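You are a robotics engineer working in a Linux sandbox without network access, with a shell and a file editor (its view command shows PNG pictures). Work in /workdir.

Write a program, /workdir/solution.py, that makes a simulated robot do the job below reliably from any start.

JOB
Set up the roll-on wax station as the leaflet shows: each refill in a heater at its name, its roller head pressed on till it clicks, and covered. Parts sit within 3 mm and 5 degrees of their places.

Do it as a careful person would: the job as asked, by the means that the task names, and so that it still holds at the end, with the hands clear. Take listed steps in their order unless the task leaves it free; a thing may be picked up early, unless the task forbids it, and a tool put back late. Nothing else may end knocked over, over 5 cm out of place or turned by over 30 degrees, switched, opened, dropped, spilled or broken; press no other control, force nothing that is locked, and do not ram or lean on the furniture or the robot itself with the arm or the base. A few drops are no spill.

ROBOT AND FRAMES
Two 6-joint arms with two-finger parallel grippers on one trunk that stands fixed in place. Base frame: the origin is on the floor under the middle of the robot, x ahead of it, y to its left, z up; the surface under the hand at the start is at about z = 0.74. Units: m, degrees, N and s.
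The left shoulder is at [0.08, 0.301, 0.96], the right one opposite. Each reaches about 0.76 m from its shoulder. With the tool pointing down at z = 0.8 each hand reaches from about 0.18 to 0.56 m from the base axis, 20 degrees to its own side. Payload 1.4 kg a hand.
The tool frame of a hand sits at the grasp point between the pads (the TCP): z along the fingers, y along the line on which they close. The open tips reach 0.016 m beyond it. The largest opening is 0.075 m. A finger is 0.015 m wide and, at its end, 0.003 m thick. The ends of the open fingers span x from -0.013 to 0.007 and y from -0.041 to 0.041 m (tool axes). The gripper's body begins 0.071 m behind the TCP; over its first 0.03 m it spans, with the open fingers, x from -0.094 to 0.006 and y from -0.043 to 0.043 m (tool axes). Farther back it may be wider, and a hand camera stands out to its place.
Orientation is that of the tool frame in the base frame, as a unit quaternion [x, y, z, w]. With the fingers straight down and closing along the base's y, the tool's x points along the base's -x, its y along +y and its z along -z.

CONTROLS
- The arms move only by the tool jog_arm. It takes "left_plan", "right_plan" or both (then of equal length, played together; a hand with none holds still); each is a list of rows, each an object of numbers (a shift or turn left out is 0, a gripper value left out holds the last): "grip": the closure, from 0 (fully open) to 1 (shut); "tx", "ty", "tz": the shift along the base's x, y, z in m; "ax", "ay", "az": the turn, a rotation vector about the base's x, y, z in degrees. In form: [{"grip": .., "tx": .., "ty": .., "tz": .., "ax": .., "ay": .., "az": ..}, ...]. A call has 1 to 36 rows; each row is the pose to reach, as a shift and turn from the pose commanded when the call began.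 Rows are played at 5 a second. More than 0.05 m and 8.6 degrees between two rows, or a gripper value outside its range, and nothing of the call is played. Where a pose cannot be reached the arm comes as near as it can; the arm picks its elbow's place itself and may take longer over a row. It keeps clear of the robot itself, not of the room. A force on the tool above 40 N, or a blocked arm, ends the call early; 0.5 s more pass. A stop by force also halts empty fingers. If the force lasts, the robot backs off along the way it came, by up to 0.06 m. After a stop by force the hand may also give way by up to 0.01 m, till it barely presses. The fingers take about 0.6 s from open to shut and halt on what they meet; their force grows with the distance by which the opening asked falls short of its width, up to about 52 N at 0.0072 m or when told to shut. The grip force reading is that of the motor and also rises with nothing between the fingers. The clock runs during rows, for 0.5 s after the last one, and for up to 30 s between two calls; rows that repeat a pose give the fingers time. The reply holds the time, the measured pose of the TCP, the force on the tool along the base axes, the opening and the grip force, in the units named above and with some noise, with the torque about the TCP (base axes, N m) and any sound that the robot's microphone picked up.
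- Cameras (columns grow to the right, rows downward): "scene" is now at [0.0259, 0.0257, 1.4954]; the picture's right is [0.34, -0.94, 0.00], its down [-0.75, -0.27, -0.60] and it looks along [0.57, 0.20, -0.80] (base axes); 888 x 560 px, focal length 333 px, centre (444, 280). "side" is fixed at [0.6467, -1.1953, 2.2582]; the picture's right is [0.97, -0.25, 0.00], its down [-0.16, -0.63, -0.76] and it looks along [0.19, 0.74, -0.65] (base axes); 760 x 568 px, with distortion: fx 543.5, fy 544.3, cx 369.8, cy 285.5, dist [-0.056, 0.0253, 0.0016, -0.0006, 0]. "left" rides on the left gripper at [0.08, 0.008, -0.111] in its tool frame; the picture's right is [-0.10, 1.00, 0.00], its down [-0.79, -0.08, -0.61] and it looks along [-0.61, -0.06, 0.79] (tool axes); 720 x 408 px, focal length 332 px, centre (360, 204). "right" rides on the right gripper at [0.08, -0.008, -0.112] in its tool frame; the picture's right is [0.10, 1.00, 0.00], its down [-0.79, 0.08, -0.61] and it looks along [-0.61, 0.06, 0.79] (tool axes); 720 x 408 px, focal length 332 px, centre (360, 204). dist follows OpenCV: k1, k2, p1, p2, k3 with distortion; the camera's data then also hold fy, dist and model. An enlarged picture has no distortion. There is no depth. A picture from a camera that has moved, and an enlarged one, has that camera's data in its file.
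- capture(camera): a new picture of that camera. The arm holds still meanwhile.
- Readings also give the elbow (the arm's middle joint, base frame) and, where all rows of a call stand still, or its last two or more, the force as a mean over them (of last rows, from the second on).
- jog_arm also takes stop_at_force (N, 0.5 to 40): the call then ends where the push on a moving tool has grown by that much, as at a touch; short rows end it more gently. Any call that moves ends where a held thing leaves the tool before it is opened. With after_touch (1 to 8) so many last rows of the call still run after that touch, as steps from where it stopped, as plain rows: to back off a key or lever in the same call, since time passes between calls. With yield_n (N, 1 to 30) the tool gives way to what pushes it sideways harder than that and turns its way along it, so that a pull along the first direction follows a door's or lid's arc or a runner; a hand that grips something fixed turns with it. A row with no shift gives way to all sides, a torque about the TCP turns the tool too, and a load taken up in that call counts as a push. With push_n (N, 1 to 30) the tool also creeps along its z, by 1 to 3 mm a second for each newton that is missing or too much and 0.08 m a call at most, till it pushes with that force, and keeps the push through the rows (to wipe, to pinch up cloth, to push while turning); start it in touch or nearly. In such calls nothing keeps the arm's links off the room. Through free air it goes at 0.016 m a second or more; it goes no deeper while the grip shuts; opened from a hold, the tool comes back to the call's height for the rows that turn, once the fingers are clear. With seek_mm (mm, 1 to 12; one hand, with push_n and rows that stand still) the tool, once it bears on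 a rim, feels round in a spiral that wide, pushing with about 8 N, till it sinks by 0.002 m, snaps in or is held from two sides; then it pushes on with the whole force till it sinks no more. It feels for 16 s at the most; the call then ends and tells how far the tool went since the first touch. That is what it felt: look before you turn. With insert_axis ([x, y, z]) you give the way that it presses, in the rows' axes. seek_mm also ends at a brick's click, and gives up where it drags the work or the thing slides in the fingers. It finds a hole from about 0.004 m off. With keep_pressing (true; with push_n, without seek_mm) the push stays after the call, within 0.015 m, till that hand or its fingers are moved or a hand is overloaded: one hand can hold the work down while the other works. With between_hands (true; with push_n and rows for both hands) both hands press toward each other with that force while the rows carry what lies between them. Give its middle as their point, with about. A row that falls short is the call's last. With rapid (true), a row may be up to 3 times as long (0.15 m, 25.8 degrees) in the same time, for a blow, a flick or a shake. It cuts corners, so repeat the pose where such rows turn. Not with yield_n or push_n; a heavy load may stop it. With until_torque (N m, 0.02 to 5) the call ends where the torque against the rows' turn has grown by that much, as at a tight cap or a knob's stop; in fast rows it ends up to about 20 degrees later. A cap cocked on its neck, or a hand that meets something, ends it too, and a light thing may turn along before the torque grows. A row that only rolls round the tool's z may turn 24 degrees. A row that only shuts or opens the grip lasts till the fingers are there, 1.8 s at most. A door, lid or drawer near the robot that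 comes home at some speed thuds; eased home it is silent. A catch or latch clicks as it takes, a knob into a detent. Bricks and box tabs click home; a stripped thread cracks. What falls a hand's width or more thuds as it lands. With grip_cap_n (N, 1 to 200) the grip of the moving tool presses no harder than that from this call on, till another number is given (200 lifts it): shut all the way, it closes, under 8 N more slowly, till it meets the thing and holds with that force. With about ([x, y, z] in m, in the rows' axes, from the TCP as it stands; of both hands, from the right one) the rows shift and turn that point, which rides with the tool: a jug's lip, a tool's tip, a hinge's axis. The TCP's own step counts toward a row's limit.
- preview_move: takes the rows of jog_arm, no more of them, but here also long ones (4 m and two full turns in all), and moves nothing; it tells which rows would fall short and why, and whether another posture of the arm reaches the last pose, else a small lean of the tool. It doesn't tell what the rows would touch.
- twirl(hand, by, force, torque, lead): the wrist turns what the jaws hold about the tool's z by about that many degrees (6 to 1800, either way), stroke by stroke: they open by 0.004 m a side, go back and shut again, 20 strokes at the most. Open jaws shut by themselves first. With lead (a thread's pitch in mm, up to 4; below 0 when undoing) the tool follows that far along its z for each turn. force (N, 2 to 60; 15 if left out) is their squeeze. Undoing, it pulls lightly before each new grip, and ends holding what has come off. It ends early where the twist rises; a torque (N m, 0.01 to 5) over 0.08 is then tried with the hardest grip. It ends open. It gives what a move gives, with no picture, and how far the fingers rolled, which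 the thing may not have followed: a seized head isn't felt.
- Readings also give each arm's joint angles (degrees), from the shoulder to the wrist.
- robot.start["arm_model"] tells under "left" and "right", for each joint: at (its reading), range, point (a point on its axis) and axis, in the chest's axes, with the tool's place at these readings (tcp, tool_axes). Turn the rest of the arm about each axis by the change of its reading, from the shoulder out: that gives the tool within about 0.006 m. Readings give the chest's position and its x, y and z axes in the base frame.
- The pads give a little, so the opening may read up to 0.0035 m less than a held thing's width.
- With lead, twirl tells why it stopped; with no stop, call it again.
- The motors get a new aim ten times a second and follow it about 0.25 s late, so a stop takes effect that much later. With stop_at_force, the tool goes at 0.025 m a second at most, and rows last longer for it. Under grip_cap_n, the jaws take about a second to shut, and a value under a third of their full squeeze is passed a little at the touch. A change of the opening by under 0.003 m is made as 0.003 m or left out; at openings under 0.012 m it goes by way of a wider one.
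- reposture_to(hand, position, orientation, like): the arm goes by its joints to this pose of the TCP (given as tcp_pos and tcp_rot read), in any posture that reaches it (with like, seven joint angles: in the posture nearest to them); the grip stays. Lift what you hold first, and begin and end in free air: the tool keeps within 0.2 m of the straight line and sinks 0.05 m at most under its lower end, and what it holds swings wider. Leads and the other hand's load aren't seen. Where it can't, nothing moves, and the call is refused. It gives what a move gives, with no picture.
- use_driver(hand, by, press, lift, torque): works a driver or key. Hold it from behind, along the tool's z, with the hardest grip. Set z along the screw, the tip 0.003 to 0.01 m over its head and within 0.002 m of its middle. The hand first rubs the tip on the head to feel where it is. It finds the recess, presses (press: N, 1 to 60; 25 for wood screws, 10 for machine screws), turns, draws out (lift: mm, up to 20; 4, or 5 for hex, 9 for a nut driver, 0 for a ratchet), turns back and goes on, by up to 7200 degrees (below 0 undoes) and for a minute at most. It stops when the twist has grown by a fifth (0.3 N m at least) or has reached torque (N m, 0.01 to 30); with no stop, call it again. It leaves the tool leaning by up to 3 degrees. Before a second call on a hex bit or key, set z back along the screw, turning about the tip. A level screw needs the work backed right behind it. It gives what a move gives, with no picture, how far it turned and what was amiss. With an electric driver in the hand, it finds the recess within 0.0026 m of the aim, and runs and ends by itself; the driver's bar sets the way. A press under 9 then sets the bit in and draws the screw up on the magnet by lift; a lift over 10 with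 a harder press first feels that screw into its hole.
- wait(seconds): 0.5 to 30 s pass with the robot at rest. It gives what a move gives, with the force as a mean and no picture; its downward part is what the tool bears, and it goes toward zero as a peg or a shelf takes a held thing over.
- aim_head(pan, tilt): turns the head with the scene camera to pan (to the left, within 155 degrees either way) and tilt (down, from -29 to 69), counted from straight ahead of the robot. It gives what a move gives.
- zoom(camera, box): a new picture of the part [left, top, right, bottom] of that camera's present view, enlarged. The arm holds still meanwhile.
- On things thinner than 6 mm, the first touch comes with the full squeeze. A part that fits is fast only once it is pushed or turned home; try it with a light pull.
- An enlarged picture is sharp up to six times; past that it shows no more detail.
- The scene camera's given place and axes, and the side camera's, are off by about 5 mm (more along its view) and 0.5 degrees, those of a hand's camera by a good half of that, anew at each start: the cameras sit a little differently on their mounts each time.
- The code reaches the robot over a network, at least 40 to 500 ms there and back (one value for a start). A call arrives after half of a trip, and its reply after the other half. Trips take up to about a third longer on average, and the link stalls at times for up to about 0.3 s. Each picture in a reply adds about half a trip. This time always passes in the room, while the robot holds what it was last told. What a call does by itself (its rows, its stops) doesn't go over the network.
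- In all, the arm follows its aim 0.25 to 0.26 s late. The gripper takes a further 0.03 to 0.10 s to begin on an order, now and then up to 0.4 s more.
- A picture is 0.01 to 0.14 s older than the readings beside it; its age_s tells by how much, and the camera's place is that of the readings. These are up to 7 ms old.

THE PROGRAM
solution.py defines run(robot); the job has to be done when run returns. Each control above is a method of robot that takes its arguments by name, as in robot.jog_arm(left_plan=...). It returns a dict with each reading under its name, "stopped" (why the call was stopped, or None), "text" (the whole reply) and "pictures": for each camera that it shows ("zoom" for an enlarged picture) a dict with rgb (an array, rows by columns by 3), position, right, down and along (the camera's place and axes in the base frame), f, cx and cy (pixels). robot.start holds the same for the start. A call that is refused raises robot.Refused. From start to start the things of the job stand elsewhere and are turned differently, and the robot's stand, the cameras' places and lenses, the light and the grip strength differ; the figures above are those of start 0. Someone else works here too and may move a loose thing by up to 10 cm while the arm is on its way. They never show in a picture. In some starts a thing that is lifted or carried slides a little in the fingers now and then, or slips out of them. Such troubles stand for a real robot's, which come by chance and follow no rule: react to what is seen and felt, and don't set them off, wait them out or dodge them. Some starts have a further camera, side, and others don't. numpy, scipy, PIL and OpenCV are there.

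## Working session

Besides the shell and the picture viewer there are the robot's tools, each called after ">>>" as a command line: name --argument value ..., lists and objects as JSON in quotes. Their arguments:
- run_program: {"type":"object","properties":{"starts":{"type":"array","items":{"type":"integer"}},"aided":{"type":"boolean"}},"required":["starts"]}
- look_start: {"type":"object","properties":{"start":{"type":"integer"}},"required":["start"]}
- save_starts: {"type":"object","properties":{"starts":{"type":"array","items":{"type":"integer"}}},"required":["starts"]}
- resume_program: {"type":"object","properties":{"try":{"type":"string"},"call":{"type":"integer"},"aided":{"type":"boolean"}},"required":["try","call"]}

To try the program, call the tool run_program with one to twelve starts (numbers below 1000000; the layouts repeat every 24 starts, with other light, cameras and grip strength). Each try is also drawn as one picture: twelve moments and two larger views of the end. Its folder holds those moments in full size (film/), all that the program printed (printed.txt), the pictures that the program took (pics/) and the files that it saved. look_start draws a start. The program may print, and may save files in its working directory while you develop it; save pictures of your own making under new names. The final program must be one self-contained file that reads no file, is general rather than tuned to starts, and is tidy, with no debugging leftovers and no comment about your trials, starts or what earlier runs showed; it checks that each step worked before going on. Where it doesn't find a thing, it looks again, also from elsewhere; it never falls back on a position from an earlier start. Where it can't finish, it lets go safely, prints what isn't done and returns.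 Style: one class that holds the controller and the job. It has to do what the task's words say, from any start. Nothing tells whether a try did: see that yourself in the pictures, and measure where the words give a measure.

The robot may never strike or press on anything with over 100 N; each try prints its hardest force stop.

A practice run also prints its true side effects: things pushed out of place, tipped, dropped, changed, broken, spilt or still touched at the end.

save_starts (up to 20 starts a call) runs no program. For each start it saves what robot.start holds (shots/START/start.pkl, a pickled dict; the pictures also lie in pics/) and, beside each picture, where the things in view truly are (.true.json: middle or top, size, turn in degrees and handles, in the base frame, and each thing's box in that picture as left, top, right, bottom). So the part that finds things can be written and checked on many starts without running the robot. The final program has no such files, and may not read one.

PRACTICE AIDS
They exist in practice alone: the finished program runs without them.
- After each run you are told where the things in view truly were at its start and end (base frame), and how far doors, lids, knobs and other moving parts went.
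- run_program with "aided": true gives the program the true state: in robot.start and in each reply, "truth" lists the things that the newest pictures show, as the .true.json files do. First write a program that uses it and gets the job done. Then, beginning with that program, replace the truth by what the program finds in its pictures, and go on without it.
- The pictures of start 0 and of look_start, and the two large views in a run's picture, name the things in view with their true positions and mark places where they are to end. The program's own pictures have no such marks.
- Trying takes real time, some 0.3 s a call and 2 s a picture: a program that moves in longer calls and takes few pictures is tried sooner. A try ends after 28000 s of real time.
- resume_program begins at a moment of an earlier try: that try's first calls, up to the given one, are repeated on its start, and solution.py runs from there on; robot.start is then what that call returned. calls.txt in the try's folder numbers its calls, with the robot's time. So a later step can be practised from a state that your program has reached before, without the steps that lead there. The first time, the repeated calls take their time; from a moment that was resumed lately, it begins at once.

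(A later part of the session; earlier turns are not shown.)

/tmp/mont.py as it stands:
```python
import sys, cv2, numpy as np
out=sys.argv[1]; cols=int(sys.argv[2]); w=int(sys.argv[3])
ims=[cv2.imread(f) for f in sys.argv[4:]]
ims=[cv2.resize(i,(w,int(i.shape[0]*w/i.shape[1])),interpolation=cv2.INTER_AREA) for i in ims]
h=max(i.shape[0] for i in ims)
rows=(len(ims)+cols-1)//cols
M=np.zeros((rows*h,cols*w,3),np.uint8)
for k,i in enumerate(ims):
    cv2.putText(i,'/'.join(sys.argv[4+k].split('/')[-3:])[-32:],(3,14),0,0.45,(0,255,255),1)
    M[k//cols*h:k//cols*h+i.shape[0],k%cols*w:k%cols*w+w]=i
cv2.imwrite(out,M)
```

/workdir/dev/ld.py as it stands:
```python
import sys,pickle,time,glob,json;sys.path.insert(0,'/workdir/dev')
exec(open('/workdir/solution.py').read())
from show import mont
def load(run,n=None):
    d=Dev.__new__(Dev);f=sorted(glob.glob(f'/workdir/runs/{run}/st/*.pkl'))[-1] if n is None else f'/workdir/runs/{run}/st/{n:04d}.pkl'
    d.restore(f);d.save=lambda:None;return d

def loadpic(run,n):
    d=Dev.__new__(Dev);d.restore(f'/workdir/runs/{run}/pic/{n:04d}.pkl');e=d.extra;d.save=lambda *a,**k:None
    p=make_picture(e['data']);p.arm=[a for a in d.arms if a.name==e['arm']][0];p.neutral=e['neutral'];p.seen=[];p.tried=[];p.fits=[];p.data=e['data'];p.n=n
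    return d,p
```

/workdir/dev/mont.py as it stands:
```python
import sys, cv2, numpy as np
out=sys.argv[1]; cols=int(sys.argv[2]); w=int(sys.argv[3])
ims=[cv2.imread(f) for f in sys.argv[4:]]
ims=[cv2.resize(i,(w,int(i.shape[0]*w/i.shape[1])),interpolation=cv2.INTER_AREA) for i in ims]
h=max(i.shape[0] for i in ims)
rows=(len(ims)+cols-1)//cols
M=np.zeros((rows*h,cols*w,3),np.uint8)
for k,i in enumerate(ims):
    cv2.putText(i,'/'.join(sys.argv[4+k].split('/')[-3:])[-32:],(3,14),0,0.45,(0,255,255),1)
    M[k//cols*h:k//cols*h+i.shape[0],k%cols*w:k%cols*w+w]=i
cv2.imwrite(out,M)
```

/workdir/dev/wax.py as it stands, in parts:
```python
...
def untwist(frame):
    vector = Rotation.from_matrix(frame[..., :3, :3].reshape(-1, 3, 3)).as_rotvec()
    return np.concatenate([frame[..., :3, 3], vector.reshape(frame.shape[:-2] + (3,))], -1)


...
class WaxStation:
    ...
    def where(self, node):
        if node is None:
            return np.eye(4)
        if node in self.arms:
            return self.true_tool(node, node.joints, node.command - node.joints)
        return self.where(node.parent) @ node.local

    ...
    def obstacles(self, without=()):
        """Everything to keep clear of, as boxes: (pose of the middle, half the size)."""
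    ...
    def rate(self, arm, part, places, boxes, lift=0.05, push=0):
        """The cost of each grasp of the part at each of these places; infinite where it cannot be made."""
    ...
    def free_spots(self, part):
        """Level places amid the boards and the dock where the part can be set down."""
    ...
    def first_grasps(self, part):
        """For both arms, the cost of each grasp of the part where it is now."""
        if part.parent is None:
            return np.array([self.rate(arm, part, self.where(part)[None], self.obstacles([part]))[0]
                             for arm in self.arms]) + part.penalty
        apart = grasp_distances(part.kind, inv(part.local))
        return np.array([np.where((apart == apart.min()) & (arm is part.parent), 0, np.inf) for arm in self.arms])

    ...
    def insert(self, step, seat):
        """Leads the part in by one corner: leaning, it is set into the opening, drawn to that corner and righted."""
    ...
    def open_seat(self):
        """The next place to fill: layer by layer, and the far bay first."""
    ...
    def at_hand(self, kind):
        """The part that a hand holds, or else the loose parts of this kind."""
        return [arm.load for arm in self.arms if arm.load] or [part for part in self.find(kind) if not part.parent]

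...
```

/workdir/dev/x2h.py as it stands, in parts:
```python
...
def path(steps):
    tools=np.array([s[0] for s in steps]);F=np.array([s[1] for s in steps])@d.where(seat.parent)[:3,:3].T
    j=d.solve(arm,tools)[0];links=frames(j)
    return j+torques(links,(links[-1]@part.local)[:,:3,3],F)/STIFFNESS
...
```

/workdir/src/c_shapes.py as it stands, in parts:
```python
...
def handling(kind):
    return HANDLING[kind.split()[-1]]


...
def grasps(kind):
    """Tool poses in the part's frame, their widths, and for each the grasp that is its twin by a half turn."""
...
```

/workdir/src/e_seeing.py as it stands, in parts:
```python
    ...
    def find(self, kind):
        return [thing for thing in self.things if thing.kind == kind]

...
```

View /tmp/m.png

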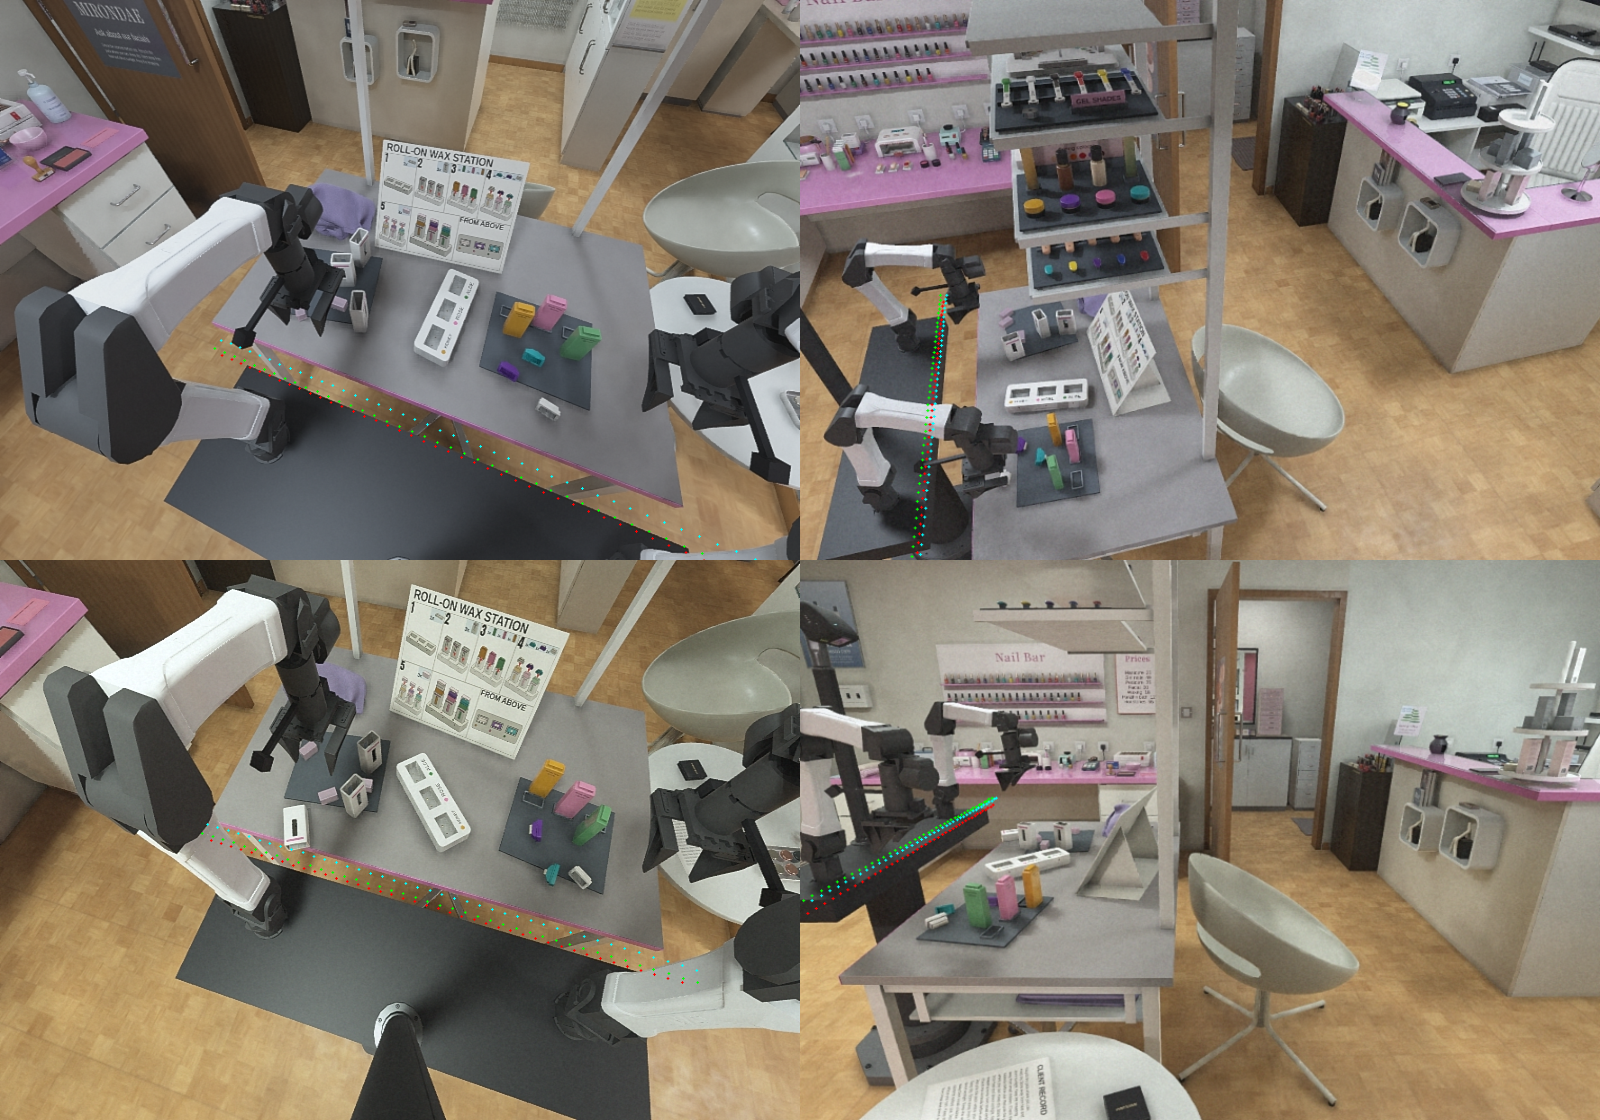

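```bash
cd /workdir/runs; f(){ grep -v "      pic" 022_start$1/log.txt | grep -v "adopt?" | cut -c1-170; }; f 3 | head -28; echo; f 1 | grep -E "plan|TROU|SETB|STOP|surv|after" | head -40; echo; f 5 | grep -E "plan|TROU|SETB|STOP|surv|after|press|rock|eased" | head -40
```

```text
[64 149s] survey: missing [] cpu 64.9
[64 149s] plan sleeve [52. 34. 75.] up 1.0 left FINAL cost 1.7 w59 tilt pick 45 put 50
[73 164s] grasp [-1.6  0.2 -0.4] [ 0.  -0.1  0.3] 58.8
[77 169s]    hover [ 2.1 -6.2 46.4] [-1.5 -0.6  0.7] lag [-0.1  0.6 -1.4 -0.1 -1.3 -0.3] T[0.611, 0.015, 0.85] y26 t2
[83 175s]    ready [ 5 -8] [-1.6  1.1 37.9] [7.5 4.8 0.3] lag [-0.2 -1.7  0.3 -1.7 -1.1  0.2] T[0.61, 0.015, 0.841] y26 t9
[85 181s]    straight [ 0.6 -1.1  4.5] [-0.7  0.6 -0.7] lag [ 0.1  0.9 -0.6  2.   0.5  0.5] T[0.613, 0.012, 0.807] y25 t1
[86 182s]    down [-0.1  1.   1.2] [ 0.3  0.1 -0.1] lag [ 0.2  1.1  0.1  0.  -0.2  0.3] T[0.614, 0.012, 0.804] y25 t0
[91 191s]    after True [ 0.  -0.2  0.6] [-0.1  0.2  0.4] lag [ 0.1 -1.  -0.2  0.7  0.2  0.1] T[0.614, 0.012, 0.804] y25 t0
[91 191s] plan sleeve [62. 37. 75.] up 1.0 left FINAL cost 1.2 w59 tilt pick 35 put 35
[99 201s] grasp [-2.3  0.2 -1.5] [ 0.  -0.1  0.2] 58.8
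[103 211s]    hover [ 5.3 -8.4 45.9] [-2.1 -1.1  0.3] lag [-0.1 -2.1  0.8 -1.8 -0.6 -0.3] T[0.532, -0.02, 0.85] y-155 t2
[109 216s]    ready [ 5 -8] [ 0.4 -0.8 33. ] [ 7.   4.4 -0.1] lag [ 0.2 -1.4 -1.1 -1.1 -0.4 -0.3] T[0.531, -0.02, 0.836] y-155 t9
[111 222s]    straight [ 0.6 -2.   4.7] [-0.7 -0.1 -0.2] lag [ 0.3  0.8 -0.5  1.5  0.4 -0.1] T[0.536, -0.023, 0.808] y-155 t0
[112 223s]    down [ 1.2 -0.1  0.3] [ 0.  -0.1 -0.1] lag [-0.  -0.8  0.2 -0.4 -0.2  0.4] T[0.537, -0.024, 0.804] y-155 t0
[117 231s]    after True [ 1.1 -1.3  0.6] [-0.9 -0.1  0.3] lag [-0.1 -1.1  0.6 -0.   0.4 -0. ] T[0.537, -0.024, 0.804] y-155 t0
[117 231s] plan sleeve [38. 31. 76.] up 0.0 left stage [45. 12. 76.] cost 3.1 w59 tilt pick -0 put 0
[125 243s] grasp [-3.1 -0.5 -1.7] [ 0.3 -0.8 -0.2] 58.8
[142 266s] plan sleeve [44. 12. 76.] up -0.0 right FINAL cost 1.6 w59 tilt pick 50 put -40
[154 285s] grasp [ 2.3 -2.2 -0.5] [-0.1  0.4 -0.3] 58.8
[158 294s]    hover [ 2.3  2.1 52.4] [ 1.  -0.9  0.1] lag [-0.2  0.9 -1.5  1.2  1.4  0. ] T[0.46, -0.061, 0.856] y25 t2
[164 298s]    ready [ 5 -8] [-3.   7.3 37.7] [9.1 5.1 0. ] lag [-0.1 -1.5 -0.5 -0.3  0.6 -0.4] T[0.459, -0.059, 0.84] y26 t11
[166 304s]    straight [2.2 0.4 1.7] [ 1.6 -1.1  0.5] lag [-0.7  0.2 -0.2  0.2 -0.7  0.7] T[0.46, -0.059, 0.805] y25 t2
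[167 306s]    down [0.8 1.5 0.9] [-0.3 -0.3 -0.5] lag [-0.  -0.9  0.4 -0.6  0.2  0.6] T[0.46, -0.06, 0.804] y25 t0
[172 316s]    after True [0.  0.6 0.3] [0.  0.1 0.2] lag [ 0.2 -0.9  0.3 -0.4 -0.5  0.2] T[0.46, -0.06, 0.804] y25 t0
[172 316s] plan honey refill [ 58. -24.  75.] up 1.0 right stage [ 51. -14.  74.] cost 3.7 w49 tilt pick 28 put 30
[185 332s] grasp [-0.7  0.2 -2.6] [-0.2 -0.  -0.3] 48.7
[196 349s] plan honey refill [ 51. -14.  74.] up 1.0 right FINAL cost 2.0 w25 tilt pick 55 put 55
[206 365s] grasp [ 1.8 -1.6 -0.1] [ 0.1  0.3 -0.2] 24.7

[42 111s] survey: missing [] cpu 50.5
[42 111s] plan sleeve [51. 23. 75.] up 1.0 left FINAL cost 2.3 w35 tilt pick 56 put 55
[70 163s]    after True [0.3 0.7 0.8] [ 0.6  0.  -0.8] lag [ 0.2 -0.7 -0.9  0.5 -0.3 -0. ] T[0.628, -0.062, 0.804] y-2 t0
[70 163s] plan sleeve [46. 34. 75.] up 1.0 left FINAL cost 1.2 w35 tilt pick 40 put 40
[96 213s]    after True [0.2 2.1 1.2] [ 0.9  0.2 -0.1] lag [ 0.3 -1.2  0.6 -0.3 -0.5 -0.2] T[0.543, -0.06, 0.804] y-1 t0
[96 213s] plan sleeve [64. 29. 76.] up 0.2 left stage [50. 25. 77.] cost 3.6 w59 tilt pick 34 put 20
[117 254s] plan sleeve [50. 25. 77.] up 0.0 left FINAL cost 1.9 w59 tilt pick -40 put 50
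[141 303s]    after True [-0.1  1.2  1.3] [0.6 0.1 0.2] lag [-0.3 -0.8  0.3  0.2  0.3  0.3] T[0.458, -0.059, 0.804] y-1 t0
[141 303s] plan aloe refill [ 55. -46.  75.] up 1.0 right stage [ 49. -20.  74.] cost 3.8 w49 tilt pick 20 put 20
[160 346s] plan aloe refill [ 49. -20.  74.] up 1.0 right FINAL cost 2.4 w25 tilt pick 55 put 55
[187 396s]    after True [ 1.7 -1.2 -0.5] [-0.7 -1.5 -0.1] lag [-0.2 -0.7 -0.2 -0.   0.4  0.2] T[0.629, -0.064, 0.825] y-1 t0
[187 396s] plan rose refill [ 54. -37.  75.] up 1.0 right FINAL cost 1.1 w25 tilt pick 40 put 40
[213 448s]    after True [ 0.7 -0.9 -0.7] [-0.5  0.3  0.1] lag [-0.2  0.5 -0.5  0.5  0.6  0.4] T[0.543, -0.062, 0.825] y179 t0
[213 448s] plan honey refill [ 57. -29.  75.] up 1.0 right FINAL cost 1.0 w49 tilt pick 35 put 37
[238 498s]    after True [-1.3  0.1 -0.2] [-0.7  0.8  0.3] lag [ 0.2 -0.6  0.1 -0.1 -0.4 -0.2] T[0.456, -0.06, 0.825] y-1 t0
[238 498s] plan narrow head [ 40. -40.  76.] up -0.5 right FINAL cost 8.8 w49 tilt pick -32 put 88
[250 531s] TROUBLE the right arm does not reach
[250 531s] SETBACK the right arm does not reach
[251 534s] plan narrow head [63. -6. 97.] up 1.0 right FINAL cost 8.3 w49 tilt pick 88 put 88
[253 537s] TROUBLE the right arm does not reach
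[253 537s] SETBACK the right arm does not reach
[254 540s] plan narrow head [62. -6. 96.] up 1.0 right FINAL cost 9.3 w49 tilt pick 88 put 88
[256 543s] TROUBLE the right arm does not reach
[256 543s] SETBACK the right arm does not reach
[257 546s] plan narrow head [62. -6. 96.] up 1.0 right FINAL cost 10.9 w49 tilt pick 88 put 89
[259 550s] TROUBLE the right arm does not reach
[259 550s] SETBACK the right arm does not reach
[260 552s] plan narrow head [62. -6. 97.] up 1.0 right FINAL cost 13.2 w49 tilt pick 89 put 89
[262 556s] TROUBLE the right arm does not reach
[262 556s] SETBACK the right arm does not reach
[263 558s] plan narrow head [62. -6. 97.] up 1.0 right FINAL cost 15.4 w49 tilt pick 89 put 89
[265 562s] TROUBLE the right arm does not reach
[265 562s] SETBACK the right arm does not reach
[266 565s] plan narrow head [62. -6. 96.] up 1.0 right FINAL cost 17.6 w49 tilt pick 88 put 89
[268 568s] TROUBLE the right arm does not reach
[268 568s] SETBACK the right arm does not reach
[269 571s] plan narrow head [62. -6. 97.] up 1.0 right FINAL cost 19.9 w49 tilt pick 89 put 89
[271 575s] TROUBLE the right arm does not reach
[271 575s] SETBACK the right arm does not reach

[32 85s] survey: missing [] cpu 39.1
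[32 85s] plan sleeve [49. 12. 75.] up 1.0 left FINAL cost 2.2 w59 tilt pick 55 put 55
[62 131s]    after True [0.4 0.4 0.3] [-0.   0.1  0.6] lag [-0.  -0.8 -0.1  0.   0.2 -0.3] T[0.626, -0.053, 0.804] y31 t0
[62 131s] plan sleeve [57. 15. 75.] up 1.0 left FINAL cost 1.6 w59 tilt pick 45 put 45
[88 172s]    after True [0.2 0.8 0.6] [0.2 0.2 0.8] lag [-0.3 -1.3  0.3  0.   0.6  0.2] T[0.554, -0.097, 0.804] y31 t0
[88 172s] plan sleeve [49. 36. 75.] up 1.0 left FINAL cost 1.2 w59 tilt pick 41 put 40
[113 214s]    after True [0.2 1.6 0.9] [0.5 0.3 0.5] lag [-0.2 -0.9 -0.3  0.3  0.2  0.3] T[0.481, -0.141, 0.804] y-149 t0
[113 214s] plan honey refill [ 61. -30.  75.] up 1.0 right stage [ 48. -47.  75.] cost 3.6 w49 tilt pick 31 put 30
[136 257s] plan honey refill [ 48. -47.  75.] up 1.0 right FINAL cost 1.7 w25 tilt pick 50 put 50
[160 296s]    after True [0.3 1.1 0.3] [ 0.3  0.4 -0.2] lag [ 0.1 -0.8 -0.  -0.2 -0.1 -0.3] T[0.627, -0.051, 0.825] y31 t0
[160 296s] plan rose refill [ 56. -35.  75.] up 1.0 right FINAL cost 0.8 w25 tilt pick 35 put 35
[184 332s]    after True [0.7 0.3 0.5] [-0.1 -0.3  0. ] lag [ 0.1 -0.9  0.6 -0.  -0.2 -0.3] T[0.553, -0.096, 0.825] y31 t0
[184 332s] plan aloe refill [ 61. -46.  75.] up 1.0 right FINAL cost 2.5 w49 tilt pick 30 put 30
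[211 377s]    after True [-0.5 -0.6 -0.1] [ 0.  -0.3 -0.2] lag [-0.4 -0.6  0.2 -0.2  0.5  0.3] T[0.48, -0.139, 0.825] y-149 t0
[211 377s] plan wide head [ 54. -44.  76.] up -0.3 right stage [43.  3. 76.] cost 9.9 w49 tilt pick 12 put 12
[231 416s] plan wide head [43.  3. 76.] up -0.3 left FINAL cost 7.5 w49 tilt pick -33 put 75
[247 451s]    press 6 [-1.43, 1.06, 7.88] [1.8 2.4 1.7] [ 0.5 -0.1 -0.5] lag [-0.   3.2  2.6  8.2  1.5 -0. ] T[0.628, -0.055, 0.898] y31 t0
[248 452s]    press 10 [1.15, -0.23, 11.34] [ 2.   0.4 -2.8] [-0.3 -0.5 -0.4] lag [ 0.   4.9  3.8 12.1  2.  -0.1] T[0.627, -0.055, 0.896] y31 t0
[249 454s]    press 14 [2.31, -0.62, 14.85] [ 4.8 -0.7 -6.9] [-0.7 -0.8 -0.4] lag [ 0.2  6.7  4.3 17.1  2.3 -0.3] T[0.626, -0.054, 0.895] y31 t0
[250 456s]    press 15 [-0.18, 0.16, 15.06] [ 2.7 -1.5 -6.7] [-0.7 -0.7 -0.3] lag [ 0.1  7.   4.6 17.6  2.5 -0.3] T[0.626, -0.054, 0.895] y31 t0
[252 458s]    eased [ 0.  -0.6  2.3] [ 0.2  0.  -0.7] lag [-0.1 -0.6 -0.3  0.1  0.3 -0.2] T[0.627, -0.054, 0.895] y31 t0
[262 472s]    press 6 [-0.47, 0.78, 8.13] [-2.   0.8 -0.8] [ 1.3 -0.4 -1. ] lag [-0.2  2.8  2.2  9.8  2.8 -0.5] T[0.629, -0.059, 0.897] y35 t2
[263 474s]    press 10 [1.57, 0.69, 11.33] [-1.  -0.5 -5.1] [ 0.5 -0.3 -0.6] lag [-0.4  4.6  3.1 14.2  2.5 -0.3] T[0.629, -0.059, 0.897] y35 t3
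[264 476s]    press 14 [-0.52, 1.47, 15.11] [-0.4 -1.2 -8.3] [-0.5 -0.6 -0.7] lag [-0.5  6.3  4.9 17.6  2.9  0. ] T[0.629, -0.058, 0.896] y35 t3
[265 477s]    press 14 [0.94, 1.09, 14.96] [ 0.  -2.1 -8.8] [-0.6 -0.7 -0.7] lag [-0.5  6.6  4.8 18.1  2.9  0.2] T[0.628, -0.058, 0.896] y35 t3
[267 480s]    eased [-3.  -2.7 -1. ] [-0.2 -0.1 -0.6] lag [-0.5 -0.8 -0.3  0.4  0.5 -0.1] T[0.628, -0.058, 0.896] y36 t4
[272 489s]    after True [-1.8 -1.5 -1.4] [-1.2  1.8 -0.8] lag [-0.2 -1.   0.5 -0.6  0.3 -0.1] T[0.626, -0.054, 0.896] y35 t2
[272 489s] SETBACK no grasp brings the medium head to its place
[274 495s] SETBACK no grasp brings the medium head to its place
[275 498s] SETBACK no grasp brings the medium head to its place
[276 502s] SETBACK no grasp brings the medium head to its place
[277 505s] SETBACK no grasp brings the medium head to its place
[278 508s] SETBACK no grasp brings the medium head to its place
[279 512s] SETBACK no grasp brings the medium head to its place
[280 515s] SETBACK no grasp brings the medium head to its place
```

```bash
cd /workdir; cat dev/p1.py; ls runs/022_start3/st runs/022_start5/st | tr '\n' ' '
```

```text
import sys;sys.path.insert(0,'/workdir/dev')
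from ld import *
d=load('020_start0',474);seat=d.open_seat();part=d.find(seat.kind)[0];print(d.where(part).round(3).tolist(),part.parent)
holds=grasps(seat.kind);tilt=np.tile(np.arange(-180,180,5),4);q=np.repeat(np.arange(4),72)
def show(c):
    for a in range(2):
        for k in range(4):
            ok=np.isfinite(c[a])&(q==k)
            if ok.any(): print('  arm',a,'q',k,' '.join('%d:%.1f'%x for x in zip(tilt[ok],c[a][ok])))
print('first');show(d.first_grasps(part))
goal=d.where(seat.parent)@seat.local
print('finish');show(np.array([d.rate(arm,part,goal[None],d.obstacles([part]),.037,24)[0] for arm in d.arms]))
print(np.round(d.free_spots(part),2).tolist())
runs/022_start3/st: 0064.pkl 0091.pkl 0117.pkl 0142.pkl 0172.pkl 0196.pkl 0232.pkl 0246.pkl 0255.pkl 0281.pkl 0302.pkl 0330.pkl 0358.pkl 0379.pkl 0411.pkl 0437.pkl 0439.pkl 0441.pkl 0442.pkl 0443.pkl 0444.pkl 0445.pkl 0446.pkl  runs/022_start5/st: 0032.pkl 0062.pkl 0088.pkl 0113.pkl 0136.pkl 0160.pkl 0184.pkl 0211.pkl 0231.pkl 0272.pkl 0274.pkl 0275.pkl 0276.pkl 0277.pkl 0278.pkl 0279.pkl 0280.pkl 
```

```bash
cd /workdir; cat > dev/p1.py <<'E'
import sys;sys.path.insert(0,'/workdir/dev')
from ld import *
for a in sys.argv[1:]:
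    run,n=a.split(':');d=load(run,int(n));seat=d.open_seat();part=d.at_hand(seat.kind)[0];print('==',a,seat.kind,untwist(d.where(part)).round(2).tolist(),'leaflet',[d.where(t)[:3,3].round(2).tolist() for t in d.find('leaflet')])
    holds=grasps(seat.kind);nz=len(handling(seat.kind).zones);tilt=np.tile(np.arange(-180,180,5),4*nz);q=np.repeat(np.arange(4*nz),72)
    def show(c):
        for a in range(2):
            for k in range(4*nz):
                ok=np.isfinite(c[a])&(q==k)
                if ok.any(): print('  arm',a,'q',k,' '.join('%d:%.1f'%x for x in list(zip(tilt[ok],c[a][ok]))[::1+ok.sum()//12]))
    print('first');show(d.first_grasps(part))
    goal=d.where(seat.parent)@seat.local
    print('finish',goal[:3,3].round(3).tolist());show(np.array([d.rate(arm,part,goal[None],d.obstacles([part]),.037,24*('head' in seat.kind))[0] for arm in d.arms]))
    print('spots',np.round(d.free_spots(part),2)[:,:2].tolist())
E
OMP_NUM_THREADS=1 python3 dev/p1.py 022_start3:437 022_start5:272 022_start5:211 022_start1:238
```

```text
== 022_start3:437 medium head [0.41, 0.08, 0.74, -0.0, 0.02, 0.53] leaflet [[0.7, 0.04, 0.75]]
first
finish [0.535, -0.039, 0.878]
  arm 0 q 1 35:0.8 45:1.3 55:3.0 65:4.0 75:4.7 85:5.2 95:6.2
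  arm 0 q 2 70:2.3 75:2.7 80:2.7
  arm 1 q 2 25:0.7 35:0.3 45:2.1 55:3.6 65:4.6 75:5.7
spots [[0.42, 0.07], [0.5, 0.1], [0.51, -0.4], [0.59, -0.15], [0.43, -0.41], [0.51, -0.22], [0.58, 0.12]]
== 022_start5:272 medium head [0.5, -0.3, 0.74, 0.04, 0.0, 1.6] leaflet [[0.78, -0.09, 0.74]]
first
finish [0.551, -0.087, 0.879]
  arm 0 q 3 45:2.4 50:2.8 55:3.4 60:4.0 65:4.4 70:4.7 75:5.0 80:5.3 85:5.5 90:5.6 95:6.0
  arm 1 q 0 25:0.4 35:0.3 45:2.2 55:3.6 65:4.6 75:5.3
spots [[0.45, 0.05], [0.57, 0.14], [0.53, 0.06], [0.54, -0.45], [0.59, -0.2], [0.44, -0.03], [0.54, -0.27]]
== 022_start5:211 wide head [0.54, -0.44, 0.76, 0.96, 1.97, 1.43] leaflet [[0.79, -0.09, 0.74]]
first
  arm 1 q 3 115:0.5 120:0.3 125:0.3 130:0.3 135:0.4 140:0.5 145:0.5 150:0.6 155:0.6 160:0.7 165:1.7
finish [0.62, -0.043, 0.879]
  arm 0 q 1 55:3.4 60:3.5 65:4.0 70:4.4 75:4.7 80:4.9 85:5.1 90:5.3 95:5.4
  arm 1 q 2 40:1.7 45:2.2
spots [[0.44, 0.04], [0.57, 0.14], [0.52, 0.06], [0.54, -0.45], [0.59, -0.2], [0.57, 0.22], [0.54, -0.37]]
== 022_start1:238 narrow head [0.4, -0.4, 0.76, 1.95, -0.79, -0.2] leaflet [[0.7, -0.06, 0.75]]
first
  arm 1 q 1 -150:1.5 -140:1.4 -130:1.3 -120:1.3 -110:1.5 -100:1.7 -90:1.9 -80:2.1 -70:2.2
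  arm 1 q 3 85:1.8 90:1.4 95:1.4 100:1.4 105:1.3 110:1.3 115:1.3 120:1.4 125:1.7 130:2.0 135:2.3
finish [0.625, -0.063, 0.88]
  arm 0 q 3 85:1.7 90:1.8
  arm 1 q 0 45:1.2 50:2.9
  arm 1 q 1 90:2.0 95:2.1
spots [[0.41, -0.21], [0.49, -0.21], [0.5, 0.18], [0.57, -0.2], [0.59, 0.04], [0.51, 0.04], [0.43, 0.04]]
```

```bash
cd /workdir; cat > dev/moves.py <<'E'
import sys;sys.path.insert(0,'/workdir/dev')
from ld import *
run=sys.argv[1];pat=sys.argv[2]
f=open(f'/workdir/runs/{run}/fits.pkl','rb');last={}
while True:
    try:r=pickle.load(f)
    except EOFError:break
    for t in r['truth']:
        if pat in t['name']:
            k=t['name'];v=(t['centre'],t['yaw'],t['tilt'])
            if last.get(k)!=v: print(r['n'],k,v)
            last[k]=v
E
OMP_NUM_THREADS=1 python3 dev/moves.py 022_start3 dock; grep -E "pic (20[0-9]|21[0-9]|22[0-9]|230) " runs/022_start3/log.txt | cut -c1-260;  python3 dev/mont.py /tmp/m.png 3 600 runs/022_start3/ov/02{08,10,12,18,24,30}.jpg
```

```text
4 wax heater dock ([0.535, -0.019, 0.759], -155.0, 0)
85 wax heater dock ([0.535, -0.018, 0.759], -155.0, 0)
432 wax heater dock ([0.537, -0.031, 0.759], -149.0, 0)
      pic 200 right: +leaf 0.85/0.44/1.4; leaf 0.85/0.43/2.0; +rose 0.94/0.74/3.9; +hone 0.87/0.71/3.2; slee 0.84/0.65/5.4; slee 0.69/0.58/1.3; slee 0.58/0.40/0.9; +slee 0.82/0.33/1.9; +slee 0.88/0.55/3.8
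      pic 203 right: +leaf 0.84/0.30/2.2; +rose 0.88/0.90/2.5; +hone 0.98/0.74/3.7; +slee 0.73/0.58/3.6; +slee 0.75/0.32/0.6; +slee 0.85/0.62/1.3
      pic 208 right: leaf 0.71/0.43/1.5; +leaf 0.90/0.42/4.7; +rose 0.92/0.69/3.3; hone 0.96/0.70/1.2; +hone 0.97/0.77/1.2; +slee 0.85/0.64/3.0; slee 0.60/0.41/2.1; slee 0.67/0.44/2.0; +slee 0.91/0.53/1.8
      pic 210 right: +leaf 0.94/0.40/3.5; +hone 0.97/0.79/0.9; hone 0.90/0.67/1.1
      pic 212 right: +leaf 0.93/0.41/1.1; +hone 0.93/0.76/1.6; hone 0.95/0.67/0.5
      pic 218 right: +leaf 0.95/0.38/2.9; +hone 0.97/0.76/1.9; hone 0.77/0.72/2.6
      pic 223 right: leaf 0.73/0.41/4.2; +leaf 0.88/0.42/1.7; +boar 0.94/0.97/1.6; +hone 0.84/0.47/3.4; hone 0.85/0.47/1.2; slee 0.78/0.71/5.1; slee 0.72/0.69/2.5; +slee 0.82/0.29/3.5; +cove 0.86/1.00/2.0; +cove 0.87/1.00/1.3; +cove 0.88/1.00/3.0
      pic 224 right: +leaf 0.89/0.25/1.7; +boar 0.97/0.62/1.4; +hone 0.88/0.46/3.1; slee 0.88/0.72/8.6; slee 0.63/0.70/3.0; +slee 0.74/0.34/3.7; +cove 0.88/0.67/1.6
      pic 226 right: leaf 0.95/0.34/5.6; +boar 0.96/0.36/1.5; +boar 0.79/0.52/3.2; boar 0.83/0.52/1.3; +dock 0.91/0.34/1.1; +rose 0.78/0.29/3.4; hone 0.93/0.52/5.7; +hone 0.93/0.52/0.9; +slee 0.90/0.83/2.2; slee 0.59/0.63/4.5; +slee 0.76/0.55/1.7; +slee 0.91/0
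      pic 227 right: +boar 0.96/0.26/0.3; +boar 0.83/0.39/1.3; +dock 0.95/0.27/1.5; hone 0.54/0.49/7.4; +hone 0.95/0.51/1.6; +slee 0.91/0.83/3.2; slee 0.69/0.56/1.7; +slee 0.78/0.55/1.6; +slee 0.93/0.73/1.5
      pic 229 right: leaf 0.79/0.42/5.8; leaf 0.96/0.41/5.6; +boar 0.95/0.40/1.1; +dock 0.78/0.50/2.5; dock 0.80/0.50/2.2; +hone 0.84/0.40/3.3; +slee 0.89/0.83/3.5; slee 0.80/0.57/3.3; +slee 0.90/0.57/1.4; +slee 0.89/0.83/1.3; +cove 0.87/1.00/1.8
      pic 230 right: leaf 0.59/0.32/2.6; +boar 0.97/0.41/1.9; +dock 0.83/0.39/2.5; hone 0.68/0.42/5.7; hone 0.72/0.40/2.1; +slee 0.85/0.83/3.9; +slee 0.91/0.61/0.4; +slee 0.90/0.42/1.0; +cove 0.86/1.00/2.2
```

View /tmp/m.png

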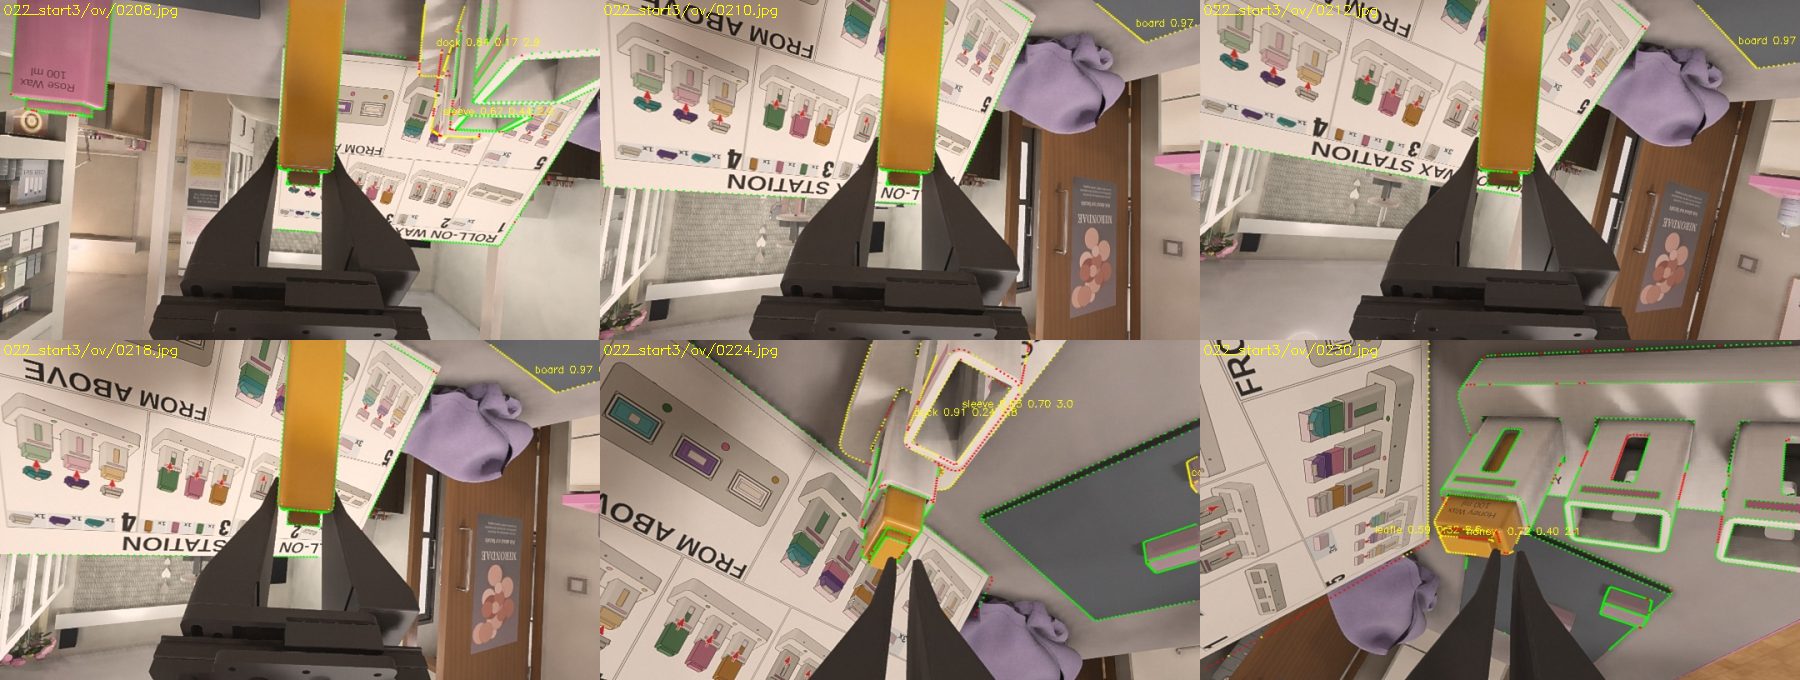

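```bash
cd /workdir; grep -E "pic (1[4-9][0-9]) " runs/022_start3/log.txt | cut -c1-240; sed -n '/^\[421/,/^\[437/p' runs/022_start3/log.txt | cut -c1-200; python3 dev/mont.py /tmp/m.png 3 600 runs/022_start3/ov/0{171,172,195,198,200,203,423,425,432}.jpg
```

```text
      pic 141 left: +boar 0.93/0.43/1.7; +boar 0.88/0.56/1.3; +dock 0.84/0.59/0.9; dock 0.85/0.60/1.0; +hone 0.92/0.95/4.1; hone 0.96/0.95/2.4; +rose 0.88/0.79/1.5; +aloe 0.91/1.00/1.2; +slee 0.91/0.83/1.0; +slee 0.88/0.84/0.4; +medi 0.86/1
      pic 142 left: +slee 0.95/0.93/0.6
      pic 145 right: +boar 0.83/0.72/2.7; boar 0.84/0.73/2.4; +dock 0.83/0.46/3.5; dock 0.82/0.46/1.0; +slee 0.79/0.77/2.4; slee 0.79/0.77/0.4; +slee 0.81/0.59/0.4; slee 0.66/0.56/2.1; +slee 0.89/1.00/0.8; +cove 0.80/0.93/1.4; cove 0.82/0.9
      pic 147 right: +boar 0.77/0.34/1.2; +dock 0.90/0.43/2.2; +slee 0.88/0.29/2.2; +slee 0.89/0.31/1.8; +slee 0.91/1.00/2.4; +cove 0.86/0.38/1.5; +cove 0.96/0.45/0.5; +cove 0.80/0.35/1.5
      pic 151 right: +dock 0.86/0.74/2.7; +slee 0.87/1.00/4.1; slee 0.91/1.00/0.6
      pic 156 right: +boar 0.74/0.44/2.3; boar 0.80/0.42/2.0; +dock 0.87/0.44/2.5; +slee 0.87/0.66/4.0; slee 0.88/0.64/0.9; +slee 0.82/0.59/1.1; slee 0.77/0.37/2.3; +slee 0.90/0.95/0.7; slee 0.92/0.97/0.9; +cove 0.86/1.00/1.5
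      pic 158 right: +boar 0.96/0.32/0.8; +dock 0.98/0.38/2.0; +slee 0.77/0.55/2.6; slee 0.70/0.52/3.7; +slee 0.81/0.74/1.6; slee 0.77/0.75/1.2; +slee 0.78/0.95/0.7; slee 0.45/0.93/2.8
      pic 160 right: +dock 0.98/0.42/1.8; +slee 0.94/0.61/1.9; +slee 0.90/0.68/1.3; +slee 0.87/0.95/0.5; slee 0.87/0.95/0.3
      pic 166 right: +dock 0.97/0.40/1.8; +slee 0.85/0.70/1.4; +slee 0.83/0.96/0.5; slee 0.83/0.96/0.7
      pic 171 right: +leaf 0.93/0.44/2.3; +boar 0.92/0.89/3.8; +dock 0.92/0.61/3.4; hone 0.67/1.00/5.9; +hone 0.91/1.00/2.5; rose 0.84/1.00/1.3; +rose 0.93/1.00/1.3; +aloe 0.93/0.30/2.8; +slee 0.82/0.58/0.6; slee 0.82/0.59/0.1; +medi 0.82/1
      pic 172 right: +leaf 0.94/0.35/4.3; +boar 0.93/0.51/2.8; +dock 0.95/0.64/2.9; +hone 0.86/0.98/1.7; +slee 0.85/0.59/0.7; +medi 0.83/0.77/1.6; medi 0.84/0.77/0.7; +cove 0.93/0.60/0.5
      pic 174 right: +leaf 0.95/0.39/1.5; +hone 0.95/0.73/1.8; +rose 0.93/0.72/3.3; +slee 0.89/0.48/3.2
      pic 176 right: +hone 0.95/0.83/1.8; +rose 0.92/0.80/4.1; rose 0.92/0.79/0.8
      pic 180 right: +hone 0.95/0.99/2.7; +rose 0.92/0.82/2.7
      pic 187 right: +hone 0.94/0.82/1.2; hone 0.94/0.83/0.8; +rose 0.94/0.73/2.7
      pic 189 right: +dock 0.83/0.39/2.7; +hone 0.93/0.83/1.5; hone 0.93/0.84/0.7; +slee 0.86/0.50/2.3; +slee 0.88/0.26/1.4; +cove 0.79/1.00/1.0; cove 0.80/1.00/0.8; +cove 0.91/0.61/0.3
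      pic 195 right: +boar 0.93/0.33/1.2; +dock 0.89/0.48/1.6; +slee 0.87/0.53/1.0; +slee 0.91/0.80/1.0; +medi 0.83/0.82/0.7; medi 0.82/0.82/0.3
      pic 196 right: +hone 0.93/1.00/1.0
      pic 198 right: +leaf 0.79/0.69/3.4; leaf 0.81/0.69/2.1; +rose 0.95/0.68/3.3; +hone 0.90/0.63/2.8; slee 0.81/0.64/5.1; +slee 0.80/0.65/0.8; +slee 0.83/0.63/4.4; slee 0.69/0.61/1.7; +slee 0.89/0.59/3.3
[421 720s] grasp [-2.3 -0.  -1.2] [-0.1 -0.7 -0.3] 48.6
      pic 420 right: +boar 0.95/0.26/1.9; +medi 0.92/1.00/0.9; +narr 0.82/1.00/1.8; narr 0.82/1.00/0.2
      pic 423 right: dock 0.79/0.32/6.7; +medi 0.88/0.92/0.6; medi 0.88/0.92/0.3; +narr 0.86/0.91/2.7
      pic 425 right: +boar 0.92/0.32/1.2; +medi 0.86/0.92/1.2; medi 0.87/0.92/0.3; +cove 0.92/0.75/3.8
      pic 432 left: +boar 0.87/0.43/2.3; dock 0.36/0.62/4.0; +dock 0.89/0.56/3.5; +aloe 0.93/0.54/2.6; +rose 0.87/0.52/3.5; +slee 0.81/0.61/2.4; slee 0.77/0.57/1.7; +slee 0.74/0.63/1.1; slee 0.70/0.58
[433 743s] adopt? medium head [41.  8. 76.] 0.80 1.00 c0.31 up1.0
      pic 433 left: 
[434 743s] adopt? medium head [41.  8. 76.] 0.78 1.00 c0.29 up1.0
      pic 434 left: 
      pic 436 left: +boar 0.93/0.53/2.5; +boar 0.87/0.26/1.1; +dock 0.87/0.58/3.5; +aloe 0.90/0.50/2.0; +rose 0.90/0.51/2.6; +slee 0.81/0.52/1.2; slee 0.84/0.49/1.1; +slee 0.76/0.51/0.6; slee 0.71/0.4
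[437 748s] adopt? medium head [41.  8. 75.] 0.88 1.00 c0.44 up1.0
```

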